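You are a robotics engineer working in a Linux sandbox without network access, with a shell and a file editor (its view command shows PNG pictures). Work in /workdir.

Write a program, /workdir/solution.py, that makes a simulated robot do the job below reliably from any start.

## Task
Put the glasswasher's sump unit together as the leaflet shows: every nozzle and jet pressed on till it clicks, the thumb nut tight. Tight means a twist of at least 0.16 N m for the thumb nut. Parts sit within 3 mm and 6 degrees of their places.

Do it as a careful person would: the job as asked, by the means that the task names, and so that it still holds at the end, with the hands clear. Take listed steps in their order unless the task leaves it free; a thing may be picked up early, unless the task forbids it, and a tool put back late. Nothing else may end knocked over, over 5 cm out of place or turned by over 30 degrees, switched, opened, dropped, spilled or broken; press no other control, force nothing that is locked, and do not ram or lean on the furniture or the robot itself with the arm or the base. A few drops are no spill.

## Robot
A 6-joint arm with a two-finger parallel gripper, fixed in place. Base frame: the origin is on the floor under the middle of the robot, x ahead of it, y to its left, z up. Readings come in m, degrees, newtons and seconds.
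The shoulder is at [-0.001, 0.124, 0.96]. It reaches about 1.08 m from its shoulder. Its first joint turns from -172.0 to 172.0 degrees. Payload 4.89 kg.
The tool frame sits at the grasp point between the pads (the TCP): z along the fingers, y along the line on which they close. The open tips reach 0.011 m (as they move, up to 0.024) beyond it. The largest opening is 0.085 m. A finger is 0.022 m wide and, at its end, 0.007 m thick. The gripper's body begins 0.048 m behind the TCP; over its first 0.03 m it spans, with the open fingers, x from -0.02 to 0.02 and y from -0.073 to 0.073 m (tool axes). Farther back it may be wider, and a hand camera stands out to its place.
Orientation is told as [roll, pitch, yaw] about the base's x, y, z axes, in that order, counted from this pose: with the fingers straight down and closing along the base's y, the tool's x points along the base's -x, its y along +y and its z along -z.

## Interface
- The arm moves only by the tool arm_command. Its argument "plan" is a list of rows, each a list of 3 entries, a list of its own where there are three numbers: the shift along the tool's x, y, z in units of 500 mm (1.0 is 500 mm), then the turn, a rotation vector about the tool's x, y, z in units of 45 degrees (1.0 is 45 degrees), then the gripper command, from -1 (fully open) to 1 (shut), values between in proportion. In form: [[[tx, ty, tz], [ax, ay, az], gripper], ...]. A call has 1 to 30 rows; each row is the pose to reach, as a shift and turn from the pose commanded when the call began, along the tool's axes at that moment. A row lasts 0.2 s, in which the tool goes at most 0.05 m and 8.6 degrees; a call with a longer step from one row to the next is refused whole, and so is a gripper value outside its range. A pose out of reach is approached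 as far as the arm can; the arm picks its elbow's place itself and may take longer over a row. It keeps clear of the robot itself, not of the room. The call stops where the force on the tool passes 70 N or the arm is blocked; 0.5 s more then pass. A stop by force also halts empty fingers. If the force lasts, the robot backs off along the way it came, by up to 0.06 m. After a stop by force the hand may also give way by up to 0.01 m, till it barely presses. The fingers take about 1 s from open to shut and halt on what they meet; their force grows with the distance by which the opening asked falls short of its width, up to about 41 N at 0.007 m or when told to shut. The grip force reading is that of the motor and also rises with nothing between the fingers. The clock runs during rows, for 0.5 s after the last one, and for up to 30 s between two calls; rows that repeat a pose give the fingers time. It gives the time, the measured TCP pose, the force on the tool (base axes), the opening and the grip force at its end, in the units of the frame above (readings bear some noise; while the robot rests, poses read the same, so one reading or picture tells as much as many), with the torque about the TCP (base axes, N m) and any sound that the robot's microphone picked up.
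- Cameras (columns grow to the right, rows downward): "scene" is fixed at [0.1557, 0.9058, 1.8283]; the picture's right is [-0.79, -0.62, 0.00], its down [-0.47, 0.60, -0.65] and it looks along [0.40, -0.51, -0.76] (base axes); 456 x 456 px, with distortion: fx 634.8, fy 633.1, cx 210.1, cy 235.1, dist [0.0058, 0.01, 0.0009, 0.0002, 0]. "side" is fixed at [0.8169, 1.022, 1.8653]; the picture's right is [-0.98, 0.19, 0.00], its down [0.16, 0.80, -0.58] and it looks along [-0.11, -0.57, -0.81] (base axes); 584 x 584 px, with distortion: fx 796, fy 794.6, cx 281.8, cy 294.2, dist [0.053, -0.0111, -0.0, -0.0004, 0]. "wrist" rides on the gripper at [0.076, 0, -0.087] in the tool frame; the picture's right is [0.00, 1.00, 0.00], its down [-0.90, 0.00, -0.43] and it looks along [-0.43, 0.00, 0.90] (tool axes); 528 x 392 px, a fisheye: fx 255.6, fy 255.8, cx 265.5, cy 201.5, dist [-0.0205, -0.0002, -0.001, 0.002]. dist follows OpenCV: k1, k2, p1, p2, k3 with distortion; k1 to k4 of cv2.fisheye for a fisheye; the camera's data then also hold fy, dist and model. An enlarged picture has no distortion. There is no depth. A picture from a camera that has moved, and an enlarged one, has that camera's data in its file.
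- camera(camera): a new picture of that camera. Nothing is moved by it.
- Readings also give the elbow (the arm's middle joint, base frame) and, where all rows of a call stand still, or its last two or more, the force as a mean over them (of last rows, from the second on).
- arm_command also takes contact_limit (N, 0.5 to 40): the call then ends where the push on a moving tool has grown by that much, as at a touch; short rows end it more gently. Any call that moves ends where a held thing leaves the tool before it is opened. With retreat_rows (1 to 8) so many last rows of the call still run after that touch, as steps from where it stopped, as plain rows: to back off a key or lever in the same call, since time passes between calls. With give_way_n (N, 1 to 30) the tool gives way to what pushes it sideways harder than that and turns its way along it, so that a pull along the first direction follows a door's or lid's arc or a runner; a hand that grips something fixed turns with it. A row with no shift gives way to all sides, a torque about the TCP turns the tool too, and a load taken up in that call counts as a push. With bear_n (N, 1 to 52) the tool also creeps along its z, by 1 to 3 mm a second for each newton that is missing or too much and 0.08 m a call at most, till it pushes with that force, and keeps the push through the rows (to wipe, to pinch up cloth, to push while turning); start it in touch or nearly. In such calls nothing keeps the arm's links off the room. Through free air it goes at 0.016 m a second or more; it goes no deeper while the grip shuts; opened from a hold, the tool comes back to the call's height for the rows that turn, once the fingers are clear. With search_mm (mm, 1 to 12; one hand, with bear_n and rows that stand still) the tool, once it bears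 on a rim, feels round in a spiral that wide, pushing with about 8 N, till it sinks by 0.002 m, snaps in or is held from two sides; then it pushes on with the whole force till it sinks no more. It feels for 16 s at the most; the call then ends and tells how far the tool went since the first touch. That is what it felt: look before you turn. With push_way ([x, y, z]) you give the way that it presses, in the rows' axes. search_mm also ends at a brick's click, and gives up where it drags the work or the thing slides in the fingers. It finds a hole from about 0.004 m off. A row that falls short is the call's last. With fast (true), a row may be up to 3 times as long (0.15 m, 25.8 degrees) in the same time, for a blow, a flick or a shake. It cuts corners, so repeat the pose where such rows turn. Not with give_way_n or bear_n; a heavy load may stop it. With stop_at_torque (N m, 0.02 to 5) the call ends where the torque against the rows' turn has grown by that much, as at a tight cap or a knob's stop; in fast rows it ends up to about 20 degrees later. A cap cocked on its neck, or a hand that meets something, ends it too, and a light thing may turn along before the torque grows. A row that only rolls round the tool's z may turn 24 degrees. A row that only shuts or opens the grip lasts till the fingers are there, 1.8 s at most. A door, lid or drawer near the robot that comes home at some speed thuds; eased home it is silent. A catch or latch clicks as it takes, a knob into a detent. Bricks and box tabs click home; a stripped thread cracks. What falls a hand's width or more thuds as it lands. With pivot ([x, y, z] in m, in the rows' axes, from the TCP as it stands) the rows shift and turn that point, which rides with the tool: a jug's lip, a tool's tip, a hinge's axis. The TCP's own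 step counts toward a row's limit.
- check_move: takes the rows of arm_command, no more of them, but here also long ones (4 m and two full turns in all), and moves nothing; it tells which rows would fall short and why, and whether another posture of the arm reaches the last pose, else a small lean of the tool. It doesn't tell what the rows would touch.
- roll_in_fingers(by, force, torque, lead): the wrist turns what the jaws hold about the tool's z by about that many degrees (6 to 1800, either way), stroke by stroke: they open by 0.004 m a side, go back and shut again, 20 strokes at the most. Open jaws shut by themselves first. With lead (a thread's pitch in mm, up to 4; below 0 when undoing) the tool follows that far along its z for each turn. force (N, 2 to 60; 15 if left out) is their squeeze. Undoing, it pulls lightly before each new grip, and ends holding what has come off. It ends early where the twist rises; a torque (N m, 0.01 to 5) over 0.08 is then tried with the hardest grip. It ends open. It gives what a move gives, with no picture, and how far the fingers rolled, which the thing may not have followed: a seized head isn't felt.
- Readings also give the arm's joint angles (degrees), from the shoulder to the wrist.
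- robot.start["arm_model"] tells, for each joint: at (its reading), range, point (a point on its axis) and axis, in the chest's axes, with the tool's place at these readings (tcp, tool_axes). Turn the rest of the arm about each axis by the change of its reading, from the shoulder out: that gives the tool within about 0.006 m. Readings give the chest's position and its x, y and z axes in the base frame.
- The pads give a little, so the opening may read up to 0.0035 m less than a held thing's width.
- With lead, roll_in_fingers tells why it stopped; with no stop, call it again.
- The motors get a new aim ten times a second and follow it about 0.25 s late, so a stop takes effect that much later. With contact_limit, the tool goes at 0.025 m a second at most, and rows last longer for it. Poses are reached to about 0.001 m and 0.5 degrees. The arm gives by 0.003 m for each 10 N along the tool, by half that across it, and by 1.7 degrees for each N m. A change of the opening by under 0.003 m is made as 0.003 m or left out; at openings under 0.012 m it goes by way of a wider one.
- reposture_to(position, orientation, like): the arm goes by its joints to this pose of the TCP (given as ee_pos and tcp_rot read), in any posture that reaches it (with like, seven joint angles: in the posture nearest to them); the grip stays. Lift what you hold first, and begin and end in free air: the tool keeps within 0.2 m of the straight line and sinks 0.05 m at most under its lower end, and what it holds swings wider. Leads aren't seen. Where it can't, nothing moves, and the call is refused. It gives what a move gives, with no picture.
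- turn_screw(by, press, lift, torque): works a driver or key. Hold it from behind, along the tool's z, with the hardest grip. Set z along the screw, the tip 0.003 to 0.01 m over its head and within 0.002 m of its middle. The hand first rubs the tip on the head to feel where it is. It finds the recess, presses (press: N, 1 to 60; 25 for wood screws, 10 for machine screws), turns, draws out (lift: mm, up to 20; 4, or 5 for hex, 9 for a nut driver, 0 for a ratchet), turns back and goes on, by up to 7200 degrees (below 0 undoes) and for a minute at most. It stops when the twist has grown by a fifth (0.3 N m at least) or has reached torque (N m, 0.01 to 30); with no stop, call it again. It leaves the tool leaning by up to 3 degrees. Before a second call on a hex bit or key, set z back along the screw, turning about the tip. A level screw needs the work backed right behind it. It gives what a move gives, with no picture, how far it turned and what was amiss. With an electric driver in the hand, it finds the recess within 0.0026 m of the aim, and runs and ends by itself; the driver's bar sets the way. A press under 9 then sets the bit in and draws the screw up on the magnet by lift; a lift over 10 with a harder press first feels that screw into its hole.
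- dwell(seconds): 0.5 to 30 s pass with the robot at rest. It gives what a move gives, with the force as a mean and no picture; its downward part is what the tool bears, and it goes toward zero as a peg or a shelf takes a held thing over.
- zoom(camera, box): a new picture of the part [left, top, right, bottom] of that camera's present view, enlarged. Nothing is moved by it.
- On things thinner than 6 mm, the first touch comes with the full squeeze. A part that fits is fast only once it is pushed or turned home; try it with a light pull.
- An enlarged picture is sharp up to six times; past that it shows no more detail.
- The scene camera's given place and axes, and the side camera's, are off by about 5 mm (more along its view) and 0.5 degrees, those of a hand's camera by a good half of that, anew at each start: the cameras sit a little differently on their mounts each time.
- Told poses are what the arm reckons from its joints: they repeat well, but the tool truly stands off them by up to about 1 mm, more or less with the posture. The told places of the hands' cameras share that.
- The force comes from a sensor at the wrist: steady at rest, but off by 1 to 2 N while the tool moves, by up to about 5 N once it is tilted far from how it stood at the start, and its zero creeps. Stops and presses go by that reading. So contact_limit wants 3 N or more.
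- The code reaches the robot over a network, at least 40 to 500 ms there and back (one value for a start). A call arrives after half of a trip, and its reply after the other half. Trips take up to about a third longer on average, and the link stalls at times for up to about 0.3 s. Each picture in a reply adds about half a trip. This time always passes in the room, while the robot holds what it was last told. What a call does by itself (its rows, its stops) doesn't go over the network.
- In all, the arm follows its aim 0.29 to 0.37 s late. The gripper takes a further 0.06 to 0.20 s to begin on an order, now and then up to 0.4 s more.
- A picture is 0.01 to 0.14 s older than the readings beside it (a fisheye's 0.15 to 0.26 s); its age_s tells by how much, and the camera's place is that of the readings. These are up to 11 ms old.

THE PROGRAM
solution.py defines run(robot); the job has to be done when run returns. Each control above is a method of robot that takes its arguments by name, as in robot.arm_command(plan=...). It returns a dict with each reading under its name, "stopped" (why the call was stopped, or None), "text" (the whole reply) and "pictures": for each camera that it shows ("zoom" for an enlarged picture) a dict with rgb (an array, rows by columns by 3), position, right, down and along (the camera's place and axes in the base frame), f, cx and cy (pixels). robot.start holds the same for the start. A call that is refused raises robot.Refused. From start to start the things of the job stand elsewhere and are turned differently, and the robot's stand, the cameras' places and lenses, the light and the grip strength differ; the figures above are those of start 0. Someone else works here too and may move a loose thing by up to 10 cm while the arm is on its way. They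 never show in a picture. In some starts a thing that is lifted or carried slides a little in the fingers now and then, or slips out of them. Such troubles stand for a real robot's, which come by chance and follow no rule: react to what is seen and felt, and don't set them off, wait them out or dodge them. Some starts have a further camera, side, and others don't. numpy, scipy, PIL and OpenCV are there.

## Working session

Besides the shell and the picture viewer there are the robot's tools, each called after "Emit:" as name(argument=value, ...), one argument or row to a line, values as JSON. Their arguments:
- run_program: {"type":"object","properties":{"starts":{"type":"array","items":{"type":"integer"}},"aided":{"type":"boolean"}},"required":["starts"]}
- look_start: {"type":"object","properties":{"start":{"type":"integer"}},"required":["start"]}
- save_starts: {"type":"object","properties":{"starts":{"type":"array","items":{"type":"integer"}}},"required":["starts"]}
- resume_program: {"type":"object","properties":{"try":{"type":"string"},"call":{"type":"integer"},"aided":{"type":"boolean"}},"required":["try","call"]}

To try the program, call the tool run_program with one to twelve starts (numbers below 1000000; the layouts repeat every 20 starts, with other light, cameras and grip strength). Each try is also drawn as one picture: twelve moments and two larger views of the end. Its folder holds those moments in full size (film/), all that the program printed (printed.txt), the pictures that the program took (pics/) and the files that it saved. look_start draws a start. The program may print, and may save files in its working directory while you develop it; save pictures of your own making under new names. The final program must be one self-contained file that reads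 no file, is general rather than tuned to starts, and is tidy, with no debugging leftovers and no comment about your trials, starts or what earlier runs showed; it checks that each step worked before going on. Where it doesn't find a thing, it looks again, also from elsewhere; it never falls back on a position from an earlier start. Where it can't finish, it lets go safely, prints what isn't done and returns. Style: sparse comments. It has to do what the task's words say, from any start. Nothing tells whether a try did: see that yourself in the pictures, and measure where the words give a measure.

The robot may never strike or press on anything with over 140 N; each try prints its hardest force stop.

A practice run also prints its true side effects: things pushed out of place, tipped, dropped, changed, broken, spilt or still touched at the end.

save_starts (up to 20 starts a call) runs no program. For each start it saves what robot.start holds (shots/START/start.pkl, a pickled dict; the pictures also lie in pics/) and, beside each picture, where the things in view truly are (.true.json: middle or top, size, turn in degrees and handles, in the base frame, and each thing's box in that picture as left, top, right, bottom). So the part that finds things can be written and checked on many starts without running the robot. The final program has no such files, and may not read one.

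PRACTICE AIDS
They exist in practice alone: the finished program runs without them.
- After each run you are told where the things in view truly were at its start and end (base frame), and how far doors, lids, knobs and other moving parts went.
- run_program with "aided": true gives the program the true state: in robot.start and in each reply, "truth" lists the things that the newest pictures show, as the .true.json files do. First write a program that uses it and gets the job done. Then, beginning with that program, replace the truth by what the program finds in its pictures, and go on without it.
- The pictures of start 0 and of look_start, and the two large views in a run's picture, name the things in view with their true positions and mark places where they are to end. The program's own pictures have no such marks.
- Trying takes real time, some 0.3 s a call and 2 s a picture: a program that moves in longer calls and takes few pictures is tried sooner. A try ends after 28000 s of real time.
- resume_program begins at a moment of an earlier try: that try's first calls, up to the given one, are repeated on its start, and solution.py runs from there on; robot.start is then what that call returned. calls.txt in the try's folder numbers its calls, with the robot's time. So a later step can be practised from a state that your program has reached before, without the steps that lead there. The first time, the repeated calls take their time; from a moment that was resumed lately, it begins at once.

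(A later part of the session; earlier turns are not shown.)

```bash
cd /workdir && cat src/g_job.py
```

```text
# From the best to the worst: the hand's lean, how far off the fingers' middle a part is taken, and whether over a rim.
STANCES = [(0, inset * MM, False) for inset in (0, 3, -3, 6, -6, 38, -38)] + [(0, 0, True)] + [
    stance for lean, inset in ((10, 3), (18, 5), (25, 6), (33, 6), (42, 7), (52, 8)) for way in (1, -1)
    for stance in ((way * lean, way * inset * MM, False), (way * lean, 0, True))]
LEANS = np.arange(-60, 39, 2)


class Job:
    def __init__(self, robot):
        self.robot, self.arm = robot, Arm(robot)
        self.place = self.room = self.taken_at = None
        self.last_seen, self.fumbles = self.arm.aim.at, 0
        self.loose, self.rails, self.misses, self.tried = [], [], [], []
        self.fitted, self.visited, self.fast = {}, set(), set()

    # Getting about

    def blocks(self, but=None):
        room = self.room
        return (room.posts() + [room.slab()] + room.trays + room.fences + self.rails
                + [block for part in self.known() if part is not but for block in part.obstacles()])

    def clearance(self, poses, opening, blocks, load=np.zeros((0, 3))):
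        """The least room that hand, wrist and load have at these poses."""
        joints = [self.arm.joints(pose) for pose in poses]
        if any(housings is None for housings in joints):
            return -1.0
        hull = np.vstack([hand_points(opening), load])
        margins = np.r_[leeway(hull), [HOUSING + 0.015] * 3]
        points = np.array([np.vstack([pose.point(hull), housings]) for pose, housings in zip(poses, joints)])
        if (points[..., 2] - margins)[:, margins > 0].min() < self.room.table + TRAY_FLOOR:
            return -1.0
        return min((block.distance(points) - margins).min() for block in blocks)

    def roomiest(self, choices, opening, load=np.zeros((0, 3)), blocks=None):
        """Of several lists of poses, the one with room for the hand and little turning to do, and that room."""
        arm, blocks = self.arm, blocks or self.blocks()
        rooms = np.array([self.clearance(poses, opening, blocks, load) for poses in choices])
        twists = np.array([arm.twist(poses[0]) for poses in choices])
        k = np.argmax(np.minimum(rooms, 0.012) - 1e-5 * (np.abs(twists) + np.abs(twists - arm.twist(arm.aim))))
        return choices[k], rooms[k]

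    def load(self):
        if not self.arm.held:
            return np.zeros((0, 3))
        hull = [grid(block.pose.point(UP * z), block.pose.axes, *np.add(block.half, 1e-4), min(block.half))
                for block in self.arm.held.blocks() for z in (0, block.height)]
        return np.vstack([points.reshape(-1, 3) for points in hull])

    def in_reach(self, pose):
        """The pose, drawn level towards the robot as far as the arm needs."""
        inward = unit((self.arm.base - pose.at) * [1, 1, 0])
        drawn = (Pose(pose.at + inward * pull, pose.axes) for pull in np.arange(0, 0.3, 0.01))
        return next((nearer for nearer in drawn if self.arm.joints(nearer) is not None), pose)

    def routes(self, goal):
        """Ways up, across and down to the goal, the low and straight ones first."""
        arm, start = self.arm, self.arm.aim
        swing = heading(goal.at - arm.base) - heading(start.at - arm.base) + arm.twist(goal) - arm.twist(start)
        swing += wrap(heading(goal.axes[:, 1]) - heading(start.axes[:, 1]) - swing)
        for z in np.arange(0, 0.26, 0.03) + max(start.at[2], goal.at[2]):
            first, last = (self.in_reach(end.at_height(z)) for end in (start, goal))
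            rise, fall = (self.in_reach(end.raised(min(z - end.at[2], 0.04))) for end in (start, goal))
            halfway = level(swing / 2) @ start.axes
            yield [rise, first, Pose((first.at + last.at) / 2, halfway), last, fall]
            for middle in (last.at, first.at, np.append(self.place.point([-0.1, -0.1, 0])[:2], z)):
                yield [rise, first, *(Pose(middle, axes) for axes in (start.axes, halfway, goal.axes)), last, fall]

    def travel(self, goal):
        arm = self.arm
        if not self.room:
            return self.go(arm.aim.at_height(max(arm.aim.at[2], goal.at[2])), goal)
        hand = arm.width() if arm.held else arm.opening, self.blocks(), self.load()
        wanted = np.clip(self.clearance([self.in_reach(arm.aim.raised(0.04)), goal], *hand) - 0.002, 0, 0.02)
        for rise, *between, fall in self.routes(goal):
            rows = arm.rows([rise, *between, fall, goal], 0.015)
            if self.clearance(rows[len(arm.rows([rise], 0.015)) - 1:], *hand) > wanted:
                return self.go(rise, *between, *(fall.towards(goal, share) for share in (0, 0.35, 0.7, 1)))
        raise Retry("no free way")

    def go(self, *route, **options):
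        if not self.arm.move(*route, **options):
            raise Upset("the hand was held up on its way")

    # Looking

    def vantage(self, point, height):
        """Takes the camera above a point on the table."""
        axes = hand_axes(heading(self.place.axes[:, 0]))
        eyes = (point + (self.place.at - point) * k + UP * height for k in np.arange(0, 1, 0.05))
        for pose in (self.in_reach(self.arm.with_eye_at(eye, axes)) for eye in eyes):
            if not self.room or self.clearance([pose], WIDEST, self.blocks()) > 0.02:
                return self.travel(pose)
        raise Retry("no place to look from")

    def calibrate(self, plate):
        """Corrects the hand camera's mounting from views of the spindle; gives the plate, or None if it moved."""
        arm, tip, views = self.arm, plate.point(UP * SPINDLE_TOP), []
        for yaw, lean, ahead, height in CALIBRATION:
            axes = hand_axes(heading(self.place.axes[:, 0]) + yaw, lean)
            pose = Pose(tip - axes @ [ahead, 0, height], axes)
            if arm.joints(pose) is not None:
                self.go(pose, rest=2)
                views.append(arm.look(tip - UP * 0.012, 0.02))
                if fit(views[-1], SPINDLE, plate, 0.012, rise=0.003).quality < 0.25:
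                    return None
        mount, plate, misfit = solve_mount(views, plate)
        note("misfit", misfit, len(views))
        if misfit < 0.0004:
            arm.mount = mount
            return plate
        return None

    def find_place(self):
        """Finds the trays in the first pictures or, failing that, in new ones from higher up."""
        arm, pictures = self.arm, self.robot.start["pictures"]
        self.place = find_workplace([View(pictures[camera]) for camera in ("scene", "wrist")])
        for swing in (0, -20, 40):
            if self.place is None:
                self.go(arm.aim.at_height(arm.base[2] + 0.25).swung(arm.base, swing))
                self.place = find_workplace([View(arm.picture(camera)) for camera in pictures])
        return self.place is not None

    def find_room(self):
        arm = self.arm
        for y in (0, 0, 0.06, -0.06, 0):
            self.vantage(self.place.point([-0.08, y, 0]), 0.42)
            plate = find_plate(arm.look(self.place.point([-0.03, y, 0]), 0.2))
            plate = plate and self.calibrate(plate)
            if plate:
                break
        else:
            raise Failed("the sump plate wasn't found")
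        self.place.at[2] = plate.at[2]
        tiles = []
        for y in (-0.28, 0, 0.28):
            self.vantage(self.place.point([-0.06, y, 0]), 0.44)
            middles = [self.place.point([x, 1.25 * y, 0]) for x in (-0.07, 0.17)]
            tiles += [(arm.look(middle, 0.21), middle) for middle in middles]
        views = [view for view, _ in tiles]
        trays = find_trays(views, self.place)
        if len(trays) == 2:
            self.place.at = (trays[0].pose.at + trays[1].pose.at) / 2
        self.room = Room(views, self.place, plate, trays)
        self.loose = strongest([part for view, middle in tiles for part in spot(view, self.room, middle, 0.28)],
                               lambda part: part.pose.at)
        for kind in KINDS:
            self.muster(kind)
        self.rails = [Block(Pose(part.pose.at, self.place.axes).raised(-RAIL_HEIGHT), RAILS_HALF, RAIL_HEIGHT)
                      for part in self.loose if part.kind is RING]
        return True

    def known(self):
        return [*self.loose, *self.fitted.values()]

    def missing(self, kind):
        return sum(part.kind is kind for part in self.known()) < kind.count

    def scan(self, kind, above, middle):
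        """Looks from above one point at the patch of table around another; gives what might be a missing part."""
        arm, room = self.arm, self.room
        arm.opening = WIDEST
        self.vantage(above, 0.36)
        view = arm.look(middle, 0.18)

        def is_new(at):
            return (room.is_open(at) and not any(part.in_sight(view.eye, at - view.eye) for part in self.known())
                    and all(post.distance(np.linspace(at, view.eye, 100)).min() > 0 for post in room.posts()))

        spots = [(room.landing(view, ray, kind.height / 2) + UP * kind.height / 2, score)
                 for ray, score in hints(view, kind, middle, 0.24)]
        for at, score in [(at, score) for at, score in spots if (room.is_open if kind.pegs else is_new)(at)][:3]:
            pose = recognise(arm.look(at, kind.span() + 0.04), room, kind, at)
            part = Part(kind, pose, pose.quality + score - 0.2 * sum(apart(at, old) < 0.03 for old in self.tried))
            note(f"scan {kind.name} {part.score:.2f}", part.pose, Pose(at, np.eye(3)))
            if is_new(part.middle()) and pose.quality > max(0.4, 0.85 - score) or kind.pegs and pose.quality > 0.6:
                yield part

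    def search(self, kind):
        """Looks for a missing part around where it was last, then all over the table and in under the arms."""
        last, found = np.append(self.last_seen[:2], self.room.table), []
        place = self.place.shifted(level(120 * self.fumbles)[0] * 0.04 * (self.fumbles > 1))
        looks = [[place.point([x, y, 0])] * 2 for x in (-0.12, 0.15) for y in np.linspace(-0.42, 0.36, 4)]
        looks += [[place.point([0.38, y, 0])] * 2 for y in (-0.38, 0.34)]
        looks += [self.room.plate.point(np.outer([0.14, 0.02], [x, y, 0])) for x in (-1, 1) for y in (-1, 1)]
        looks = [(last, last)] + sorted(looks, key=lambda look: apart(look[0], last))
        for part in (part for look in looks for part in self.scan(kind, *look)):
            found.append(part)
            if part.score > (1.45 if kind.pegs else 1.2):
                break
        if found:
            self.loose.append(max(found, key=lambda part: part.score))
            self.tried.append(self.loose[-1].middle())
        return bool(found)

    def muster(self, kind):
        while self.missing(kind) and self.search(kind):
            pass

    def sight_plate(self, view, search):
        """The plate, from two of its three posts or the parts on them, or None where no two agree."""
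        plate, found = self.room.plate, []
        for post, bare in POSTS:
            tops = [(part.kind.shape, part.pose, np.zeros(3)) for part in self.fitted.values()
                    if apart(part.pose.at, plate.point(post)) < 0.01 and (bare is not SPINDLE or part.kind is NUT)]
            shape, pose, offset = tops[-1] if tops else (bare, plate, post)
            seen = fit(view, shape, slide(view, shape, pose, search), 0.012)
            note("post", seen, pose)
            found += [(post, seen.shifted(offset))] * bool(seen.quality > (0.45 if search < 0.02 else 0.58))
        for (a, seen_a), (b, seen_b) in combinations(sorted(found, key=lambda mark: -mark[1].quality), 2):
            if abs(apart(seen_a.at, seen_b.at) - apart(a, b)) < 0.003:
                axes = level(heading(seen_a.at - seen_b.at) - heading(a - b))
                return Pose((seen_a.at + seen_b.at - axes @ (a + b)) / 2, axes).at_height(plate.at[2])
        return None

    def find_unit(self):
        """Measures anew where the plate is and how the arms on it are turned."""
        room = self.room
        if not self.arm.held:
            self.arm.opening = WIDEST
        for x, y, search in ((-0.04, 0, 0.015), (-0.04, 0, 0.12), (-0.08, 0.07, 0.12), (0.02, -0.07, 0.12)):
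            self.vantage(room.plate.point([x, y, 0]), 0.42)
            view = self.arm.look(room.plate.point([0, 0, 0.08]), 0.16 + search / 2)
            plate = self.sight_plate(view, search)
            if plate:
                break
        else:
            raise Retry("the sump plate wasn't found again")
        note("plate", plate, room.plate)
        if max(apart(plate.point(post), room.plate.point(post)) for post, _ in POSTS) > 0.0025:
            for part in self.fitted.values():
                part.pose = plate @ room.plate.inverse() @ part.pose
            room.plate = plate
        for part in self.fitted.values():
            if part.kind.pegs:
                self.find_swing(view, part)
        return view

    def find_swing(self, view, rotor):
        """Measures how an arm is turned on the spindle."""
        shape = [seat.kind.shape[0].moved(seat.offset) if seat in self.fitted else seat.guide[0]
                 for seat in LEAFLET if seat.carrier is rotor.kind]
        seen = Pose(rotor.pose.at, rotor.pose.axes, 0.35)
        for yaw in sorted(np.arange(-180, 180, 2), key=abs):
            seen = best([seen, fit(view, shape, rotor.pose.swung(rotor.pose.at, yaw), 0.002, spin=3)])
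            if seen.quality > 0.6 and abs(yaw) > 4:
                break
        note("swing", seen, rotor.pose)
        self.swing(rotor.kind, wrap(heading(seen.axes[:, 0]) - heading(rotor.pose.axes[:, 0])))

    def swing(self, kind, yaw):
        """Notes that an arm has turned on the spindle, with all that is on it."""
        for seat, part in self.fitted.items():
            if kind in (seat.kind, seat.carrier):
                part.pose = part.pose.swung(self.room.plate.at, yaw)

    def swing_to(self, seat, at):
        """Notes that an arm has turned so that the peg of this seat is there."""
        hub = self.room.plate.at
        self.swing(seat.carrier, wrap(heading(at - hub) - heading(self.target(seat).at - hub)))

    # Taking

    def grips(self, part, lean, inset, over_rim):
        """The hand's poses on a part in one stance, each with the part's width between the fingers."""
        kind, slant = part.kind, tilt(part.pose.axes)
        flat = abs(slant - 90) > 55
        width = kind.width if part.stands() else kind.height if kind.pegs and not flat else 2 * kind.radius
        ways = [(yaw, width) for yaw in range(0, 360, 10)]
        tips = part.pose.point(UP * kind.hold_at)
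        if not part.stands():
            tips = part.middle() - UP * (0.002 if kind.pegs else 0.012)
        floor = self.room.floor(part.middle())
        if abs(inset) > 0.03:
            along, inset = part.pose.axes[:, 0] * inset, 0
            ways = [(heading(along), kind.bar.width if flat else kind.bar.height)] if kind.pegs else []
            tips += along
        elif kind.pegs:
< truncated lines 281-536 >
...cks()] + self.room.fences
        (grip, *_), _ = self.roomiest([self.arc(grip, yaw) for grip in grips], arm.opening, blocks=others)
        self.travel(grip.raised(0.04))
        if arm.lower(grip, 3, 0.004) < 0.002:
            arm.jaws(0)
        caught = abs(arm.width() - width) < 0.004
        if caught:
            self.lead(kind, yaw)
        self.let_go(grip.at[2])
        if not caught:
            raise Upset(f"the {kind.name} isn't turned as it was")

    def make_way(self, part):
        """Turns the arms broadside to a part that has fallen under them; tells whether one was turned."""
        hub, turned = self.room.plate.at, False
        for rotor in [other for other in self.fitted.values() if other.kind.pegs and apart(part.middle(), hub) < 0.2]:
            askew, most = self.askew(rotor.kind), 50 if rotor.kind is WASH_ARM else 90
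            wanted = wrap(askew + heading(part.middle() - hub) + 90 - heading(rotor.pose.axes[:, 0]), 180)
            yaw = np.clip(wanted, -most, most) - askew
            if abs(yaw) > 10:
                self.turn_arm(rotor.kind, yaw)
                self.find_unit()
                turned = True
        return turned

    def draw_near(self, seat):
        """Turns an arm whose peg is beyond the hand's reach."""
        top = self.target(seat).point(UP * 0.06)
        if seat.sag and self.arm.joints(Pose(top, hand_axes(heading(top - self.arm.base), -3))) is None:
            self.turn_arm(seat.carrier, 60 - self.askew(seat.carrier))

    def bring(self, seat):
        """Looks at the seat, takes the part over it and looks at that too; gives the part's pose when it is home."""
        arm, kind, carrier, target = self.arm, seat.kind, self.carrier(seat), self.target(seat)
        in_line = heading(arm.held.pose.axes[1]) - 90
        choices = []
        for yaw in (0, 180) if kind.pegs else (-in_line, 180 - in_line) if seat.sag else range(0, 360, 10):
            home = target.swung(target.at, yaw) @ arm.held.pose.inverse()
            aside = ahead(home, [0.05, 0, 0.05] if seat.sag else [0.03, 0.035 * bool(kind.pegs), seat.mouth + 0.03])
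            choices.append([home.raised(0.015), self.in_reach(home.raised(0.1)), self.in_reach(aside)])
        (home, _, aside), room = self.roomiest(choices, kind.width + 0.012, np.linspace(arm.lens.eye, [0.02, 0, 0], 12))
        note("room", room)
        if room < -0.002:
            raise Retry(f"there is no room to fit the {kind.name} as it is held")
        self.visited.add(seat)
        self.travel(aside)
        view = arm.look(target.point(UP * seat.mouth), kind.radius + 0.014)
        seen = fit(view, seat.guide, carrier, 0.012, rise=0.0003)
        note("seat", seen, carrier)
        at = seen.at_height(carrier.at[2]).point(seat.offset)
        found = seen.quality > (0.58 if seat.sag else 0.45)
        if found and seat.sag:
            self.swing_to(seat, at)
        if not found or apart(at, self.target(seat).at) > 0.003 and not self.fumbles:
            raise Upset(f"the seat of the {kind.name} isn't where it was")
        target = Pose(at, home.axes @ arm.held.pose.axes)
        self.travel((target @ arm.held.pose.inverse()).raised(seat.mouth + 0.018))
        self.check_held()
        return target

    def tipped(self, seat, target):
        """A part's pose on its peg, leaning as the arm does under a push."""
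        along, across, _ = self.carrier(seat).axes.T * np.radians(seat.sag)
        return Pose(target.at + 0.01 * along, turn(across) @ target.axes)

    def insert(self, seat, home):
        """Lowers the part over its guide; where it catches on the rim, it is tried a little to each side."""
        arm, lowest, caught = self.arm, home.at[2], home.at[2] + seat.mouth - 0.006
        if seat.guide is SPINDLE:
            lowest = max(lowest, self.room.table + SPINDLE_TOP - PALM + 0.004)
            caught -= SPINDLE_TOP - SHAFT_END
        arm.settle(home.raised(seat.mouth + 0.005), 0.0003 if seat.sag else 0.0007)
        for k in range(9 if seat.proud else 20):
            aim = Pose(home.at + level(137.5 * k)[:, 0] * 0.0005 * np.sqrt(k), home.axes).at_height(lowest - 0.0015)
            left = arm.lower(aim, 4 if seat.proud else min(4 + k / 2, 8), 0.003 if seat.mouth > 0.03 else 0.0015) - 0.0015
            if left > 0.002 and arm.pose().at[2] < caught and not seat.proud:
                left = arm.lower(aim.raised(-0.002), 12) - 0.0035
            note("left", left)
            if left < seat.proud + 0.003:
                return
            self.go(arm.aim.raised(0.003), rest=0)
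        self.go(home.raised(seat.mouth + 0.015), step=0.005)
        raise Retry(f"the {seat.kind.name} didn't go on")

    def press(self, seat, home):
        """Pushes down in steps, against the arm's drift, till it clicks or the part slides in the fingers.
        Gives the hand's last pose, raised by what the peg gave way."""
        arm, clicks = self.arm, self.arm.clicks
        way = UP + DRIFT * unit((home.at - arm.base) * [1, 1, 0])
        for _ in range(14):
            before = arm.force()[2]
            push = 0.5 * (arm.pose().at - home.at) * [1, 1, 0] + way * (0.007 if before < 10 else 0.003)
            stopped = not arm.move(Pose(arm.aim.at - push, home.axes), step=0.004, rest=0)
            force = arm.force()[2]
            deepest = arm.pose().raised(np.radians(seat.sag) * seat.offset[0] * (0.81 + force / 72))
            slides = arm.held and 12 < before > force - 0.3
            if stopped or arm.clicks > clicks or slides or force > HARDEST_PRESS or deepest.at[2] < home.at[2] - 0.004:
                break
        self.go(home.at_height(arm.pose().at[2]), step=0.008, rest=0)
        note("clicked", arm.clicks - clicks, deepest.at[2] - home.at[2])
        if arm.clicks > clicks:
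            self.fast.add(seat)
            arm.held = None
        return deepest

    def ease_off(self, seat, hand):
        """Lets the tipped arm rise till it is level."""
        self.go(hand.at_height(self.arm.pose().at[2] + np.radians(seat.sag) * seat.offset[0]), step=0.003)

    def press_on(self, seat, target):
        """Presses the held nozzle or jet onto its peg; it is let go only once the peg is inside."""
        arm, kind, grip = self.arm, seat.kind, self.arm.held.pose.inverse()
        tipped = self.tipped(seat, target)
        self.insert(seat, Pose(target.at, tipped.axes) @ grip)
        deepest = self.press(seat, tipped @ grip)
        self.ease_off(seat, target @ grip)
        if seat in self.fast:
            self.lead(seat.carrier, -self.askew(seat.carrier))
        else:
            self.check_held()
            depth = target.at[2] + seat.mouth - (deepest @ arm.held.pose).at[2]
            note("depth", depth)
            if not 0.0027 < depth < seat.mouth + 0.002 or tilt((arm.pose() @ arm.held.pose).axes) > 12:
                self.go(arm.aim.raised(0.02), step=0.002)
                raise Retry(f"the {kind.name} missed its peg")
        self.let_go(target.at[2] + seat.proud + kind.height)

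    def over(self, seat, pose, opening, tips):
        """Takes the hand over a part on its guide; gives its pose with the fingertips that high on the part."""
        yaws = (0, 180) if seat.sag else range(0, 360, 20)
        homes = [pose @ Pose(UP * (tips + tip_reach(opening)), hand_axes(yaw)) for yaw in yaws]
        above = seat.proud + seat.kind.height - tips
        (top, _), _ = self.roomiest([[home.raised(above), home.raised(0.1)] for home in homes], opening)
        self.arm.opening = opening
        self.travel(top.raised(0.02))
        self.arm.settle(top.raised(0.005))
        return top.raised(-above)

    def push_home(self, seat):
        """Presses a nozzle or jet that stands on its peg with the fingertips."""
        home = self.over(seat, self.tipped(seat, self.target(seat)), 0, seat.kind.height)
        self.arm.lower(home)
        if abs(self.press(seat, home).at[2] - home.at[2]) < 0.0015:
            self.fast.add(seat)
        self.ease_off(seat, home)
        self.go(self.arm.aim.raised(0.02), step=0.005, rest=0)

    def screw_on(self, seat):
        """Turns the nut between the fingers till it is tight, then feels whether it has come all the way down."""
        arm, target = self.arm, self.target(seat)
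        arm.held = None
        tight = any(arm.screw(NUT_TORQUE) for _ in range(4))
        self.let_go(target.at[2] + seat.proud + NUT.height)
        proud = arm.lower(self.over(seat, target, 0, NUT.height).raised(-0.004)) - 0.004
        note("nut proud", proud)
        self.go(arm.aim.raised(0.02), step=0.01, rest=0)
        if tight and abs(proud) < 0.0025:
            self.fast.add(seat)

    def put(self, seat):
        target = self.bring(seat)
        self.fast.discard(seat)
        if not self.held_well(seat):
            raise Retry(f"the {seat.kind.name} has slid in the fingers")
        if seat.sag:
            return self.press_on(seat, target)
        self.insert(seat, target @ self.arm.held.pose.inverse())
        if seat.kind is NUT:
            return self.screw_on(seat)
        self.let_go(target.at[2] + max(seat.kind.height, seat.mouth))

    def inspect(self, seat):
        """Looks aslant at a seat, from up to three sides; gives the pose of the part that is on its guide, if any."""
        arm, kind, target, way = self.arm, seat.kind, self.target(seat), np.array([-0.75, 0, 1])
        top, first = target.point(UP * kind.height), heading(arm.aim.axes[:, 1]) - 90
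        depth = self.room.table + SPINDLE_TOP + 0.15 - top[2]
        sight = arm.lens.eye + np.outer(np.arange(0, depth - 0.03, 0.008), way)
        guesses = [target.raised(z) for z in np.arange(0, seat.mouth + 0.001, 0.002)]
        arm.opening = WIDEST
        for side in (0, 120, -120):
            choices = [[Pose(top, hand_axes(first + side + yaw)).shifted(-arm.lens.eye - way * depth)]
                       for yaw in range(-60, 61, 20)]
            (pose,), room = self.roomiest(choices, WIDEST, sight)
            if room > 0:
                self.travel(pose)
                view = arm.look(top + UP * seat.mouth / 2, kind.radius + 0.012 + seat.mouth / 3)
                seen = best_fit(view, kind.shape[:1], guesses, 0.008 if seat.sag else 0.002, rise=0.0005, sway=3)
                note("inspect " + kind.name, seen, target)
                saturation = np.median(hsv(view.colours(grid(top - UP * 0.014, np.eye(3), 0.015, 0.015, MM)))[1])
                if seen.quality > 0.43 and (kind is not STRAINER or saturation < 0.4):
                    return seen
        return None

    def step(self, seat):
        """One go at a seat, from wherever the last go left off; tells whether its part is home."""
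        arm, kind, target = self.arm, seat.kind, self.target(seat)
        seen = self.inspect(seat) if seat in self.visited and not arm.held else None
        if seen is None:
            self.visited.discard(seat)
            if not arm.held:
                self.draw_near(seat)
                self.take(kind)
            if self.held_well(seat):
                self.put(seat)
            else:
                self.set_down()
        elif seat.sag and seat not in self.fast:
            self.swing_to(seat, seen.at)
            self.push_home(seat)
        elif kind is NUT and seat not in self.fast:
            arm.lower(self.over(seat, target.at_height(seen.at[2]), NUT.width + 0.012, NUT.hold_at))
            self.screw_on(seat)
        elif seen.at[2] - target.at[2] > 0.004 and not seat.proud:
            self.loose.append(Part(kind, seen))
            self.take(kind)
        else:
            self.fitted[seat] = Part(kind, target)
        return seat in self.fitted

    def review(self):
        """Looks the unit over from above and sets its arms in line; tells whether they were."""
        view = self.find_unit()
        askew = False
        note("askew", [round(float(self.askew(kind)), 1) for kind in (RINSE_ARM, WASH_ARM)])
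        for kind in (WASH_ARM, RINSE_ARM):
            if abs(self.askew(kind)) > 0.9:
                self.turn_arm(kind, -self.askew(kind))
                askew = True
        for seat in [seat for seat in self.fitted if seat.proud and not askew]:
            seen = fit(view, seat.kind.shape, self.fitted[seat].pose, 0.004)
            note("final " + seat.kind.name, seen, self.fitted[seat].pose)
            if seen.quality < 0.4:
                del self.fitted[seat]
        return not askew

    # The whole job

    def recover(self):
        """Lifts the hand till it and its load are clear."""
        arm, blocks, load = self.arm, self.blocks(), self.load()
        opening = arm.width() if arm.held else WIDEST
        if not arm.held and arm.opening == 0 and arm.width() > 0.003:
            arm.jaws(arm.width() + 0.008)
        poses = [self.in_reach(arm.aim.raised(z)) for z in np.arange(0.03, 0.15, 0.01)]
        arm.move(next((pose for pose in poses if self.clearance([pose], opening, blocks, load) > 0.01), poses[0]), step=0.01)

    def persist(self, failure, goes, task, *arguments):
        """Has so many goes at a task, till it tells that it is done."""
        trouble = None
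        for _ in range(goes):
            try:
                if trouble and self.room:
                    self.recover()
                    if isinstance(trouble, Upset):
                        self.find_unit()
                trouble = None
                if task(*arguments):
                    return
            except Retry as setback:
                note("RETRY", setback)
                print("Trying again:", setback)
                trouble, self.fumbles = setback, self.fumbles + 1
                if isinstance(trouble, Slipped):
                    self.last_seen = self.arm.aim.at
        raise Failed(failure)

    def assemble(self):
        self.persist("the trays weren't found", 2, self.find_place)
        self.persist("the table couldn't be looked over", 3, self.find_room)
        for _ in range(3):
            for seat in LEAFLET:
                if seat not in self.fitted:
                    self.persist(f"the {seat.kind.name} couldn't be fitted", 20, self.step, seat)
            self.persist("the arms don't stay in line", 6, self.review)
            if len(self.fitted) == len(LEAFLET):
                return
        raise Failed("not all parts are to be seen in their places")

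    def withdraw(self):
        """Puts a held part back where it was taken and lifts the hand clear."""
        if self.room:
            self.recover()
            if self.arm.held:
                self.leave_at(self.taken_at)
        return True


def run(robot):
    job = Job(robot)
    try:
        job.assemble()
    except Failed as failure:
        print(f"Not done: {failure}.")
        print("Not fitted:", ", ".join(seat.kind.name for seat in LEAFLET if seat not in job.fitted) or "nothing")
        with suppress(Failed):
            job.persist("the hand isn't clear", 3, job.withdraw)
```

```bash
cd /workdir && sed -n 280,540p src/g_job.py
```

```text
        elif kind.pegs:
            ways = [(heading(part.pose.axes[:, 0]) + yaw, width) for yaw in (0, 180)]
        elif 12 < slant < 168:
            ways = [(heading(part.pose.axes[:, 2]) + yaw, width) for yaw in (0, 180)]
            ways += [(yaw + 90, kind.height) for yaw, _ in ways if abs(slant - 90) < 12]
        corner = (0.011 - abs(inset)) * np.sin(np.radians(abs(lean)))
        tips[2] = max(tips[2] + corner, floor + 0.0012 + max(corner, 0.008 * over_rim))
        tips[2] = min(tips[2], part.middle()[2] + (kind.height / 2 - 0.0015 if flat else -0.001))
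        if tips[2] < floor + 0.001 + corner:
            return []
        return [(Pose(tips, hand_axes(yaw, lean)).shifted([-inset, 0, -tip_reach(width)]), width) for yaw, width in ways]

    def has_missed(self, pose, near):
        """Whether the fingers have failed before in about that pose."""
        return any(apart(pose.at, miss.at) < near and angle(pose.axes[:, 2], miss.axes[:, 2]) < 20
                   and abs(wrap(angle(pose.axes[:, 1], miss.axes[:, 1]), 180)) < 25 for miss in self.misses)

    def grasp(self, part):
        """The room, pose, opening and width of the grip that has the most room, and helps to right a fallen part."""
        arm, options = self.arm, [(-np.inf, -np.inf, None, 0, 0)]
        blocks = [block for block in self.blocks(part) if block.height > 0.06 or block.distance(part.top()) < 0.4]
        wanted = 0.003 * (1 + sum(apart(miss.at, part.middle()) < 0.03 + part.kind.radius for miss in self.misses))
        gaps = (0.007, 0.003) if part.stands() else (0.012, 0.007, 0.003)
        for lean, inset, over_rim in STANCES:
            for pose, width in self.grips(part, lean, inset, over_rim):
                if self.has_missed(pose, 0.002):
                    continue
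                way_in = [pose.raised(z) for z in (0.002 * over_rim, 0.02, 0.04, 0.06)]
                shut = self.clearance(way_in[:1], width, blocks)
                for gap in gaps if shut > 0 else ():
                    free = min(shut, self.clearance(way_in, width + 2 * gap, blocks))
                    merit = min(free, wanted + 0.001) + 0.03 * min(free, 0.04) + 0.2 * (gap - min(abs(inset), 0.01))
                    merit -= 6e-5 * abs(lean) + 0.0005 * over_rim + 6e-6 * abs(arm.twist(pose))
                    if not part.stands():
                        merit -= 2e-4 * min(tilt(hand_axes(0, last) @ pose.axes.T @ part.pose.axes) for last in LEANS)
                    options.append((merit, free, pose, width + 2 * gap, width))
            _, free, pose, opening, width = max(options, key=lambda option: option[0])
            if free > wanted and part.stands():
                break
        note("grasp", *((round(tilt(-pose.axes)), ((pose.inverse() @ part.pose).at * 1000).round().tolist(), free) if pose else ()))
        return free, pose, opening, width

    def examine(self, part):
        """The loose part as a close look shows it."""
        kind = part.kind
        view = self.arm.look(part.middle(), min(kind.span(), 0.09) + 0.04)
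        if kind.pegs and not part.stands():
            shape = kind.fallen(tilt(part.pose.axes))
            seen = fit(view, shape, part.pose, 0.008, rise=0.0005, spin=2)
            seen.quality = agreement(view, shape, seen)
        else:
            seen = fit(view, kind.shape, part.pose, 0.008, rise=0.0005, spin=2)
        if seen.quality < 0.55 or tilt(seen.axes) > 6:
            other = recognise(view, self.room, kind, part.middle())
            note("other", other, seen)
            seen = other if other.quality > max(seen.quality + 0.08, 0.45) else seen
        note("seen", seen, part.pose)
        if seen.quality < 0.38:
            raise Retry(f"the {kind.name} isn't where it was")
        return Part(kind, seen)

    def pick(self, part, pose, opening, width):
        kind, arm = part.kind, self.arm
        self.last_seen, arm.opening = part.middle(), opening
        above = 2 * part.middle()[2] - part.bottom()[2] - pose.point(hand_points(width))[:, 2].min()
        over = pose.raised(above + 0.03)
        way_in = [ahead(over, [x, 0, 0]) for x in (0.05, 0.025, 0)]
        if kind not in (NOZZLE, JET) or not part.stands() or self.clearance(way_in, opening, self.blocks()) < 0.006:
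            way_in = [over]
        self.travel(way_in[0])
        self.loose.remove(part)
        seen = self.examine(part)
        shift = seen.middle() - part.middle()
        skew = wrap(angle(seen.pose.axes[:, 2], part.pose.axes[:, 2]), 180 if kind in EITHER_WAY_UP else 360)
        if np.hypot(*shift[:2]) > 0.004 or abs(shift[2]) > 0.003 or abs(skew) > 10:
            self.loose = [seen] + [other for other in self.loose if apart(other.middle(), seen.middle()) > 0.011]
            raise Retry(f"the {kind.name} doesn't lie as it seemed")
        pose = Pose(pose.at + shift * [1, 1, 0], pose.axes)
        if way_in[1:]:
            self.go(over, rest=0)
        arm.settle(pose.raised(above + 0.006))
        short = arm.lower(pose, step=0.004)
        if short > 0.002 and not (part.stands() and above - short > 0.006):
            self.loose.append(seen)
            self.misses.append(pose)
            raise Retry("the fingers met something")
        arm.jaws(0)
        if not -0.002 < arm.width() - width < (0.006 if kind.pegs else 0.002):
            arm.jaws(opening)
            self.misses.append(pose)
            raise Retry(f"the fingers didn't get the {kind.name}")
        arm.held = Part(kind, arm.pose().inverse() @ seen.pose)
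        arm.held.pose.at[1] -= arm.held.middle()[1]
        self.taken_at, self.fumbles, self.tried = arm.aim, 0, []
        self.go(arm.aim.raised(0.04), step=0.015, rest=0)

    def strokes(self, part, blocks, height):
        """The hand's ways on which a corner of the shut fingers pushes a part along the plate and into the open."""
        middle, span, lengths = part.middle(), part.kind.span(), np.arange(0, 0.27, 0.01)
        for yaw in heading(self.room.plate.axes[:, 0]) + np.add.outer([0, 90, 180, 270], [0, -1, 1]).ravel():
            way, across, _ = level(yaw).T
            room = np.min([block.distance(middle + np.outer(lengths, way)) for block in blocks], 0)
            out = np.argmax(room > span + 0.015)
            if out and room[:out].min() > min(room[0], part.kind.radius) - 0.001:
                path = middle + np.outer(np.linspace(-0.008, lengths[out], 6) - span - 0.008, way)
                for about, lean, aside in product((-90, 90), (-54, -36, 36), np.arange(-3, 4, 1.5) * MM):
                    hand = Pose(across * aside, hand_axes(yaw + about, lean))
                    hand = hand.shifted([-0.011 * np.sign(lean), 0, -tip_reach(0)])
                    yield [Pose(hand.at + [x, y, height], hand.axes) for x, y, _ in path]

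    def rake(self, part):
        """Pushes a part out of a cramped spot, if there is a way to."""
        arm, blocks, top = self.arm, self.blocks(part), 2 * part.middle()[2] - part.bottom()[2]
        for depth in (0.009, 0.007, 0.005, 0.003):
            choices = [way for way in self.strokes(part, blocks, top - depth) if not self.has_missed(way[0], 0.001)]
            stroke, room = self.roomiest(choices, 0, blocks=blocks) if choices else (None, 0)
            note("rake", room, depth)
            if room > 0.0012:
                arm.opening = 0
                self.travel(stroke[0].raised(0.04))
                arm.settle(stroke[0].raised(0.015))
                self.misses.append(stroke[0])
                short = arm.lower(stroke[0].raised(-0.001))
                arm.move(stroke[0].raised(short), stroke[-1].raised(short), step=0.005, contact_limit=10)
                self.loose.remove(part)
                self.last_seen = part.middle() + arm.aim.at - stroke[0].at
                raise Retry(f"the {part.kind.name} had to be pushed out of a cramped spot")

    def take(self, kind):
        note("----", kind.name)
        self.muster(kind)
        parts = [part for part in self.loose if part.kind is kind]
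        if not parts:
            raise (Retry if self.fumbles % 4 < 3 else Failed)(f"no {kind.name} is to be seen")
        for part in sorted(parts, key=lambda part: apart(part.pose.at, self.room.plate.at)):
            free, *grip = self.grasp(part)
            if free < 0.001 and self.make_way(part):
                free, *grip = self.grasp(part)
            if free < 0.001 * (self.fumbles - 2) and free < 0.004 and not kind.pegs:
                self.rake(part)
            if free > -np.inf:
                return self.pick(part, *grip)
        self.loose, self.misses = [part for part in self.loose if part.kind is not kind], []
        raise Retry(f"there is no room to take the {kind.name}")

    def check_held(self):
        """Measures how the part sits in the fingers."""
        arm, kind = self.arm, self.arm.held.kind
        hand = arm.pose()
        guess = Part(kind, hand @ arm.held.pose)
        view = arm.look(guess.middle(), 0.09 if kind.pegs else kind.radius + 0.014)
        if kind.pegs:
            seen = fit_bar(view, kind.shape, guess.pose, 0.012)
        else:
            guesses = [guess.pose.turned(guess.top(), turn(hand.axes[:, 1] * np.radians(pitch)), UP * z * MM)
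                       for pitch in (0, -6, 6, -13, 13) for z in range(-9, 10, 3)]
            seen = best_fit(view, kind.shape, guesses, 0.012, rise=0.003, sway=5)
        note("held", hand.inverse() @ seen, arm.held.pose)
        if kind in (NOZZLE, JET):
            still = fit(view, kind.shape, guess.pose, 0.002, sway=2)
            note("still", hand.inverse() @ still, arm.held.pose)
            if apart(still.at, guess.pose.at) < 0.0013 and still.quality > max(seen.quality - 0.15, 0.35):
                return
        if seen.quality > 0.35:
            arm.held.pose = hand.inverse() @ seen

    def held_well(self, seat):
        """Whether the part sits in the fingers so that it can be fitted; pressing and screwing ask for more."""
        pose, kind = self.arm.held.pose, seat.kind
        slid = pose.at[2] - tip_reach(kind.width) - kind.hold_at
        if self.fumbles > (4 if kind.pegs else 1) or seat.proud and abs(self.arm.width() - kind.width) > 0.002:
            return False
        if not seat.proud:
            return tilt(-pose.axes) < 35 and (slid > -0.004 or bool(kind.pegs))
        return tilt(-pose.axes) < 6 and abs(pose.at[0]) < 0.0045 and abs(slid) < 0.0025

    def let_go(self, top):
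        """Opens the fingers gently, draws them back and lifts them over the given height."""
        arm, width = self.arm, self.arm.width()
        arm.held, self.last_seen = None, arm.aim.at
        for gap in (0.004, 0.012):
            arm.jaws(width + gap)
        back = arm.aim.shifted([0, 0, -0.03 if abs(arm.aim.axes[2, 1]) > 0.5 else 0])
        self.go(back, back.at_height(top + 0.04), step=0.02, rest=0)

    def leave_at(self, home):
        """Lowers the held part till it touches, at about that pose of the hand, and lets it go."""
        self.travel(home.raised(0.025))
        self.go(home.raised(0.012), step=0.01, rest=0)
        self.arm.lower(home.raised(-0.008), 3, 0.0015)
        self.let_go(home.at[2] + 0.02)

    def set_down(self):
        """Puts the held part on a free spot of a tray, as upright as the hand can lean for it."""
        arm, held = self.arm, self.arm.held
        spots = np.vstack([grid(tray.pose.point(UP * TRAY_FLOOR), tray.pose.axes, *tray.half, 0.02).reshape(-1, 3)
                           for tray in self.room.trays])
        free = np.min([block.distance(spots) / (4 if block in self.room.fences else 1) for block in self.blocks()], 0)
        far = np.linalg.norm(spots - self.place.point([0 if held.kind.pegs else -0.1, 0, 0]), axis=1)
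        spots = spots[np.argsort(0.05 * far - np.minimum(free, 0.06))[:120 if held.kind.pegs else 8]]
        most = np.radians(62 if tilt(-held.pose.axes) > 135 else 48) * bool(held.kind.pegs)
        hands = [Pose(np.zeros(3), turn([roll, 0, 0]) @ hand_axes(0, lean)) for roll in {0, -most, most} for lean in LEANS]

        def unrest(hand):
            axes = hand.axes @ held.pose.axes
            return tilt(axes) + 0.2 * tilt(-hand.axes) + 100 * abs(axes[2, 0]) * bool(held.kind.pegs)

        hull = hand_points(arm.width() + 0.012)
        for hand in sorted(hands, key=unrest):
            under = Part(held.kind, hand @ held.pose).bottom()
            under[2] = min(under[2], (hand.point(hull)[:, 2] - 1.1 * leeway(hull)).min())
            for near in np.split(spots, len(spots) // 8):
                homes = [Pose(at, level(yaw)) @ Pose(-under, hand.axes) for at in near for yaw in range(0, 360, 15)]
                choices = [[pose, pose.raised(0.06)] for pose in homes if not self.has_missed(pose, 0.06)]
                if not choices:
                    continue
                (home, _), room = self.roomiest(choices, arm.width() + 0.012, self.load())
                if room > 0.004:
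                    note("set down", round(tilt(-hand.axes)), round(tilt(hand.axes @ held.pose.axes)), room)
                    self.misses.append(home)
                    self.leave_at(home)
                    return self.misses.remove(home)
        raise Failed(f"there is no room to set the {held.kind.name} down")

    # Fitting

    def carrier(self, seat):
        return next((part.pose for part in self.fitted.values() if part.kind is seat.carrier), self.room.plate)

    def target(self, seat):
        return self.carrier(seat) @ Pose(seat.offset, level(seat.yaw))

    def askew(self, kind):
        """By how many degrees an arm is turned out of the line that the leaflet shows."""
        seat = next(seat for seat in self.fitted if seat.kind is kind)
        return wrap(heading(self.fitted[seat].pose.axes[:, 0]) - heading(self.target(seat).axes[:, 0]), 180)

    def arc(self, hand, yaw):
        """The way of a hand that turns round the spindle."""
        return [hand.swung(self.room.plate.at, share) for share in np.linspace(0, yaw, 2 + int(abs(yaw)))]

    def lead(self, kind, yaw):
        """Turns an arm whose bar, nozzle or jet is between the fingers; the upper arm rides along on the lower."""
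        arc = self.arc(self.arm.aim, yaw)
        if self.clearance(arc, self.arm.width(), [self.room.slab()] + self.room.fences) > 0:
            self.go(*arc)
            for rotor in {kind, RINSE_ARM}:
                self.swing(rotor, yaw)

    def turn_arm(self, kind, yaw):
        """Takes an arm's bar at an outer peg and turns it."""
        arm, width = self.arm, kind.bar.width
        arm.opening = width + 0.02
        grips = [self.target(seat) @ Pose(UP * (tip_reach(width) - 0.008), hand_axes(way))
                 for seat in LEAFLET if seat.carrier is kind and abs(seat.offset[0]) > 0.1 for way in (0, 180)]
        others = [block for seat, part in self.fitted.items() if kind not in (seat.kind, seat.carrier)
                  for block in part.blocks()] + self.room.fences
        (grip, *_), _ = self.roomiest([self.arc(grip, yaw) for grip in grips], arm.opening, blocks=others)
        self.travel(grip.raised(0.04))
        if arm.lower(grip, 3, 0.004) < 0.002:
            arm.jaws(0)
```

```bash
cd /workdir && cat src/f_arm.py; cat dev/x_debug.py dev/x_drop.py; cat dev/c.sh dev/n.sh
```

```text
WIDEST = 0.085
PALM = 0.048
HOUSING = 0.048
STIFFNESS = 10 / 0.003
DRIFT = 0.1
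CALIBRATION = [(90, 0, 0.03, 0.17), (90, 0, 0, 0.035), (90, 0, 0.076, 0.035), (0, 0, 0.076, 0.035), (0, -22, 0.02, 0.04),
               (0, 20, 0.02, 0.04), (0, 0, 0, 0.035), (-90, 0, 0, 0.035), (-90, 0, 0.076, 0.035), (-90, 0, 0.03, 0.17)]


def tip_reach(opening):
    """How far the fingertips stand beyond the TCP; they swing on links."""
    return np.sqrt(0.0571 ** 2 - (opening / 2 - 0.0053) ** 2) - 0.0326


def hand_points(opening):
    """Points on the hull of fingers, gripper and camera, in tool axes."""
    tip, y = tip_reach(opening), opening / 2
    half = [(x, y + out, tip) for x in np.linspace(-0.011, 0.011, 7) for out in (0, 0.0035, 0.007)]
    half += [(x, y + out, tip - back) for x in (-0.011, 0, 0.011)
             for out, back in np.array([(10, 3), (13, 6), (13, 9), (13, 12), (14, 16), (14, 20), (16, 35)]) * MM]
    half += [(x, out, z) for x in (-0.018, 0.018) for out, z in (
        (y + 0.032, tip - 0.044), ((y + 0.105) / 2, -0.05), (0.073, -0.08), (0.02, -PALM))]
    half += [(x, 0.016, z) for x in (-0.054, 0.07, 0.099) for z in (-0.083, -0.118)]
    half += [(0.04 * np.cos(a), 0.04 * np.sin(a), z) for a in np.linspace(0, np.pi, 5) for z in (-0.1, -0.18)]
    return np.vstack([half, np.multiply(half, [1, -1, 1])])


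def leeway(points):
    """The room that points of the hand need beyond their own: more the farther they are from the fingertips."""
    return np.clip(-0.12 * points[:, 2], 0, 0.012)


def ahead(hand, offset):
    """The hand, shifted away from its camera's side, to its left, and up."""
    return Pose(hand.at + level(heading(hand.axes[:, 1]) - 90) @ offset, hand.axes)


class Arm:
    """Moves the hand to poses in the base frame and takes pictures with its camera; held is posed in tool axes."""

    def __init__(self, robot):
        self.robot = robot
        self.reading = robot.start
        self.aim = self.pose()
        self.opening, self.clicks, self.held = WIDEST, 0, None
        self.mount = np.zeros(6)
        self.lens = View(robot.start["pictures"]["wrist"])
        self.lens.eye = (self.lens.eye - self.aim.at) @ self.aim.axes
        self.lens.axes = self.lens.axes @ self.aim.axes
        model = robot.start["arm_model"]
        points, across = np.array([*model["point"], model["tcp"]]), np.array(model["axis"][1])
        self.base = points[0] + robot.start["chest position"]
        self.offset, self.wrist_offset = (points[6] - points[0]) @ across, (points[5] - points[4]) @ across
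        self.upper_arm, self.forearm = (np.linalg.norm(np.cross(points[i + 1] - points[i], across)) for i in (2, 3))
        self.wrist_length, self.hand_length = (abs((points[7] - points[5]) @ model["axis"][i]) for i in (5, 6))

    def pose(self):
        rotation = Rotation.from_euler("xyz", self.reading["tcp_rot"], degrees=True)
        return Pose(np.array(self.reading["ee_pos"]), rotation.as_matrix() @ hand_axes(0))

    def force(self):
        return np.array(self.reading["contact_force"])

    def width(self):
        return self.reading["gripper_width"]

    def twist(self, pose):
        """The hand's yaw, counted from the direction in which the arm reaches out."""
        out = pose.at - self.base
        swing = heading(out) - np.degrees(np.arcsin(min(self.offset / np.hypot(*out[:2]), 1)))
        return wrap(heading(pose.axes[:, 1]) - 90 - swing)

    def joints(self, pose):
        """The middles of the wrist's three housings, or None where the pose is out of reach."""
        wrist = pose.point([0, 0, -self.hand_length])
        out = wrist - self.base
        if np.hypot(*out[:2]) < 2 * self.offset or abs(self.twist(pose)) > 160:
            return None
        across = level(heading(out) - np.degrees(np.arcsin(self.offset / np.hypot(*out[:2]))))[:, 1]
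        second = wrist - self.wrist_length * unit(np.cross(pose.axes[:, 2], across))
        stretch = np.linalg.norm(np.cross(second - self.base, across)) / (self.upper_arm + self.forearm)
        if not 0.2 < stretch < 0.988:
            return None
        return np.array([wrist, second + 0.02 * across, second - (self.wrist_offset + 0.04) * across])

    def call(self, control, **arguments):
        try:
            reply = control(**arguments)
        except self.robot.Refused as refusal:
            raise Retry(f"the robot refused: {refusal}") from refusal
        self.clicks += any(sound in str(reply.get("heard")) for sound in ("snap", "click"))
        return reply

    def command(self, poses, **limits):
        """Runs through the poses, one to a row; tells whether it got to the last."""
        grip = float(np.clip(1 - 2 * self.opening / WIDEST, -1, 1))
        for first in range(0, len(poses), 30):
            rows = poses[first:first + 30]
            plan = [[((p.at - self.aim.at) @ self.aim.axes / 0.5).tolist(),
                     (Rotation.from_matrix(self.aim.axes.T @ p.axes).as_rotvec(degrees=True) / 45).tolist(), grip]
                    for p in rows]
            self.reading = self.call(self.robot.arm_command, plan=plan, **limits)
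            self.aim, now = rows[-1], self.pose()
            give = 0.007 + 2 * np.linalg.norm(self.force()) / STIFFNESS
            if self.held and self.width() < 0.003:
                kind, self.held, self.aim = self.held.kind, None, now
                raise Slipped(f"the {kind.name} slipped out of the fingers")
            if self.reading["stopped"] or np.linalg.norm(now.at - self.aim.at) > give:
                self.aim = now
                return False
        return True

    def rows(self, stops, step):
        poses = [self.aim]
        for stop in stops:
            start = poses[-1]
            degrees = np.degrees(Rotation.from_matrix(stop.axes @ start.axes.T).magnitude())
            count = int(max(np.linalg.norm(stop.at - start.at) / step, degrees / 8) + 0.999)
            poses += [start.towards(stop, k / count) for k in range(1, count + 1)]
        return poses[1:] or [stops[-1]]

    def move(self, *stops, step=0.04, rest=1, **limits):
        return self.command(self.rows(stops, step) + [stops[-1]] * rest, **limits)

    def settle(self, pose, within=0.0007):
        """Moves the free hand there, and corrects the aim, as the robot never tells its commanded pose."""
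        foot = self.held.pose.at if self.held else np.zeros(3)
        for k in range(12):
            if not self.move(*[pose.raised(0.002)] * bool(k), pose, step=0.008):
                raise Retry("the hand was held up")
            now = self.pose()
            self.aim = pose.towards(now, 0.5)
            skew = Rotation.from_matrix(now.axes @ pose.axes.T).magnitude()
            if apart(now.point(foot), pose.point(foot)) < within and np.degrees(skew) < 0.6:
                break
        note("settle", k, apart(now.point(foot), pose.point(foot)))

    def lower(self, pose, limit=4, step=0.002):
        """Goes down to the pose, or till the push has grown by limit; tells how far above it the hand is."""
        if not self.move(pose.at_height(self.aim.at[2]), pose, step=step, contact_limit=limit):
            if "row's line" in self.reading["text"]:
                self.aim = pose.at_height(self.aim.at[2])
        return self.pose().at[2] - pose.at[2]

    def jaws(self, opening):
        self.opening = float(np.clip(opening, 0, WIDEST))
        self.command([self.aim])

    def screw(self, torque):
        """Turns the nut between the fingers on for a while; tells whether its twist rose to the torque."""
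        self.reading = self.call(self.robot.roll_in_fingers, by=1800, force=20, torque=torque, lead=THREAD_PITCH / MM)
        self.aim, self.opening = self.pose(), self.width()
        return "rose to the torque" in self.reading["text"]

    def picture(self, camera):
        return self.call(self.robot.camera, camera=camera)["pictures"][camera]

    def look(self, point, radius):
        """An enlarged picture of the ball with that radius around the point."""
        now = self.pose()
        point = (point - now.at) @ now.axes
        size = np.array(self.lens.rgb.shape[1::-1])
        angle = np.arctan(radius / np.linalg.norm(point - self.lens.eye))
        half = int(np.clip(self.lens.focal[0] * angle, size[0] / 12, size[1] / 2))
        middle = np.clip(self.lens.project(point), half, size - half).astype(int)
        box = [*(middle - half).tolist(), *(middle + half).tolist()]
        return View(self.call(self.robot.zoom, camera="wrist", box=box)["pictures"]["zoom"], self.mount)

    def with_eye_at(self, eye, axes):
        return Pose(eye - axes @ self.lens.eye, axes)




import pickle, re, time
_LOG = open("log.txt", "w")
def note(*a):
    out = []
    if len(a) == 3 and isinstance(a[1], Pose):
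        r = Rotation.from_matrix(a[1].axes @ a[2].axes.T).as_rotvec(degrees=True)
        out = [a[0], f"q={a[1].quality:.2f} at={np.round(a[1].at*1000,1).tolist()} d={np.round((a[1].at-a[2].at)*1000,1).tolist()} r={np.round(r,1).tolist()}"]
    else:
        out = [f"{x*1000:.1f}" if isinstance(x, (float, np.floating)) else str(x) for x in a]
    print("#", *out, file=_LOG, flush=True)

class _Spy:
    def __init__(self, robot):
        self._r, self.start, self.Refused, self.n = robot, robot.start, robot.Refused, 0
    def __getattr__(self, name):
        def call(**k):
            r = getattr(self._r, name)(**k); self.n += 1
            arg = {a: (len(b) if a == "plan" else b) for a, b in k.items() if a not in ("camera", "box")}
            if "ee_pos" in r and name not in ("zoom", "camera"):
                extra = [l for l in r["text"].splitlines() if not re.match(r"(time_s|ee_pos|tcp_rot|contact_force|moment|gripper_width|grip_force|joint angles|elbow|chest)", l)]
                print(self.n, name.replace("arm_command", "mv"), *[f"{a}={b}" for a, b in arg.items()], f"t={r['time_s']:.0f}", np.round(np.array(r["ee_pos"]) * 1000, 1).tolist(), np.round(r["tcp_rot"], 1).tolist(), "F", np.round(r["contact_force"], 1).tolist(), "M", np.round(r["moment"], 2).tolist(), f"w={r['gripper_width']*1000:.1f}", "|", " ".join(extra), file=_LOG, flush=True)
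            else:
                print(self.n, name, file=_LOG, flush=True)
            return r
        return call

_run = run
_Job = Job
_jobs = []
class Job(_Job):
    def __init__(self, robot):
        super().__init__(robot); _jobs.append(self)
def run(robot):
    t = time.process_time()
    try:
        _run(_Spy(robot))
    finally:
        note("mount", _jobs[0].arm.mount.tolist(), "cpu", int(time.process_time() - t))
_Spy0 = _Spy
class _Spy(_Spy0):
    def __init__(self, robot):
        super().__init__(robot)
        self.rng = np.random.default_rng(int(robot.start["pictures"]["wrist"]["rgb"].sum()) % 100000)
        self.todo = {k for k in DROP if self.rng.random() < DROP[k]}
    def arm_command(self, plan, **k):
        go = _Spy0.__getattr__(self, "arm_command"); arm = _jobs[0].arm
        if arm.held and arm.held.kind in self.todo and len(plan) > 6:
            self.todo.discard(arm.held.kind)
            n = int(self.rng.integers(1, min(9, len(plan) - 3)))
            note("RETRY DROP", arm.held.kind.name, n)
            g = 1 - 2 * (arm.width() + 0.014) / WIDEST
            go(plan=plan[:n] + [[a, b, g] for a, b, _ in plan[n:n + 2]] + [[*plan[n + 1][:2], g]] * 3)
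            return go(plan=[[[0, 0, 0], [0, 0, 0], 1]])
        return go(plan=plan, **k)
#!/bin/bash
# usage: c.sh dir fromcall tocall [width]
a=$(grep -n "^$2 " /workdir/runs/$1/log.txt | cut -d: -f1); b=$(grep -n "^$3 " /workdir/runs/$1/log.txt | cut -d: -f1)
/workdir/dev/log.sh $1 $a $((b+2)) ${4:-200}
#!/bin/bash
# usage: n.sh dir from to [pattern]
awk -v a=$2 -v b=$3 -v p="^# (${4:-rake|scan|grasp|seen|other|RETRY|----|set down})" '/^[0-9]/{c=$1} $0~p{if(c>=a&&c<=b)print c, $0}' /workdir/runs/$1/log.txt | sed 's/, / /g;s/ # / /' | cut -c1-130
```

```bash
cd /workdir && grep -n "RETRY\|set down\|grasp" runs/051_start66/log.txt | head -20; grep -n -m1 "held up" runs/051_start66/log.txt
```

```text
15:# grasp 10 [-1.0, -3.0, 14.0] 0.7
31:# grasp 33 [-2.0, -3.0, 19.0] 4.6
37:# RETRY the rinse arm doesn't lie as it seemed
40:# grasp 42 [-3.0, -0.0, 20.0] 2.3
51:# RETRY the fingers met something
54:# grasp 33 [-4.0, -0.0, 19.0] 2.3
65:# set down 68 117 16.1
78:# grasp 52 [-3.0, 2.0, 22.0] 3.9
84:# RETRY the rinse arm doesn't lie as it seemed
87:# grasp 52 [-3.0, 1.0, 22.0] 15.7
93:# RETRY the rinse arm doesn't lie as it seemed
96:# grasp 42 [-3.0, 0.0, 20.0] 34.2
107:# set down 68 116 10.4
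116:# RETRY the hand was held up on its way
119:# RETRY the hand was held up on its way
122:# RETRY the hand was held up on its way
125:# RETRY the hand was held up on its way
128:# RETRY the hand was held up on its way
131:# RETRY the hand was held up on its way
116:# RETRY the hand was held up on its way
```

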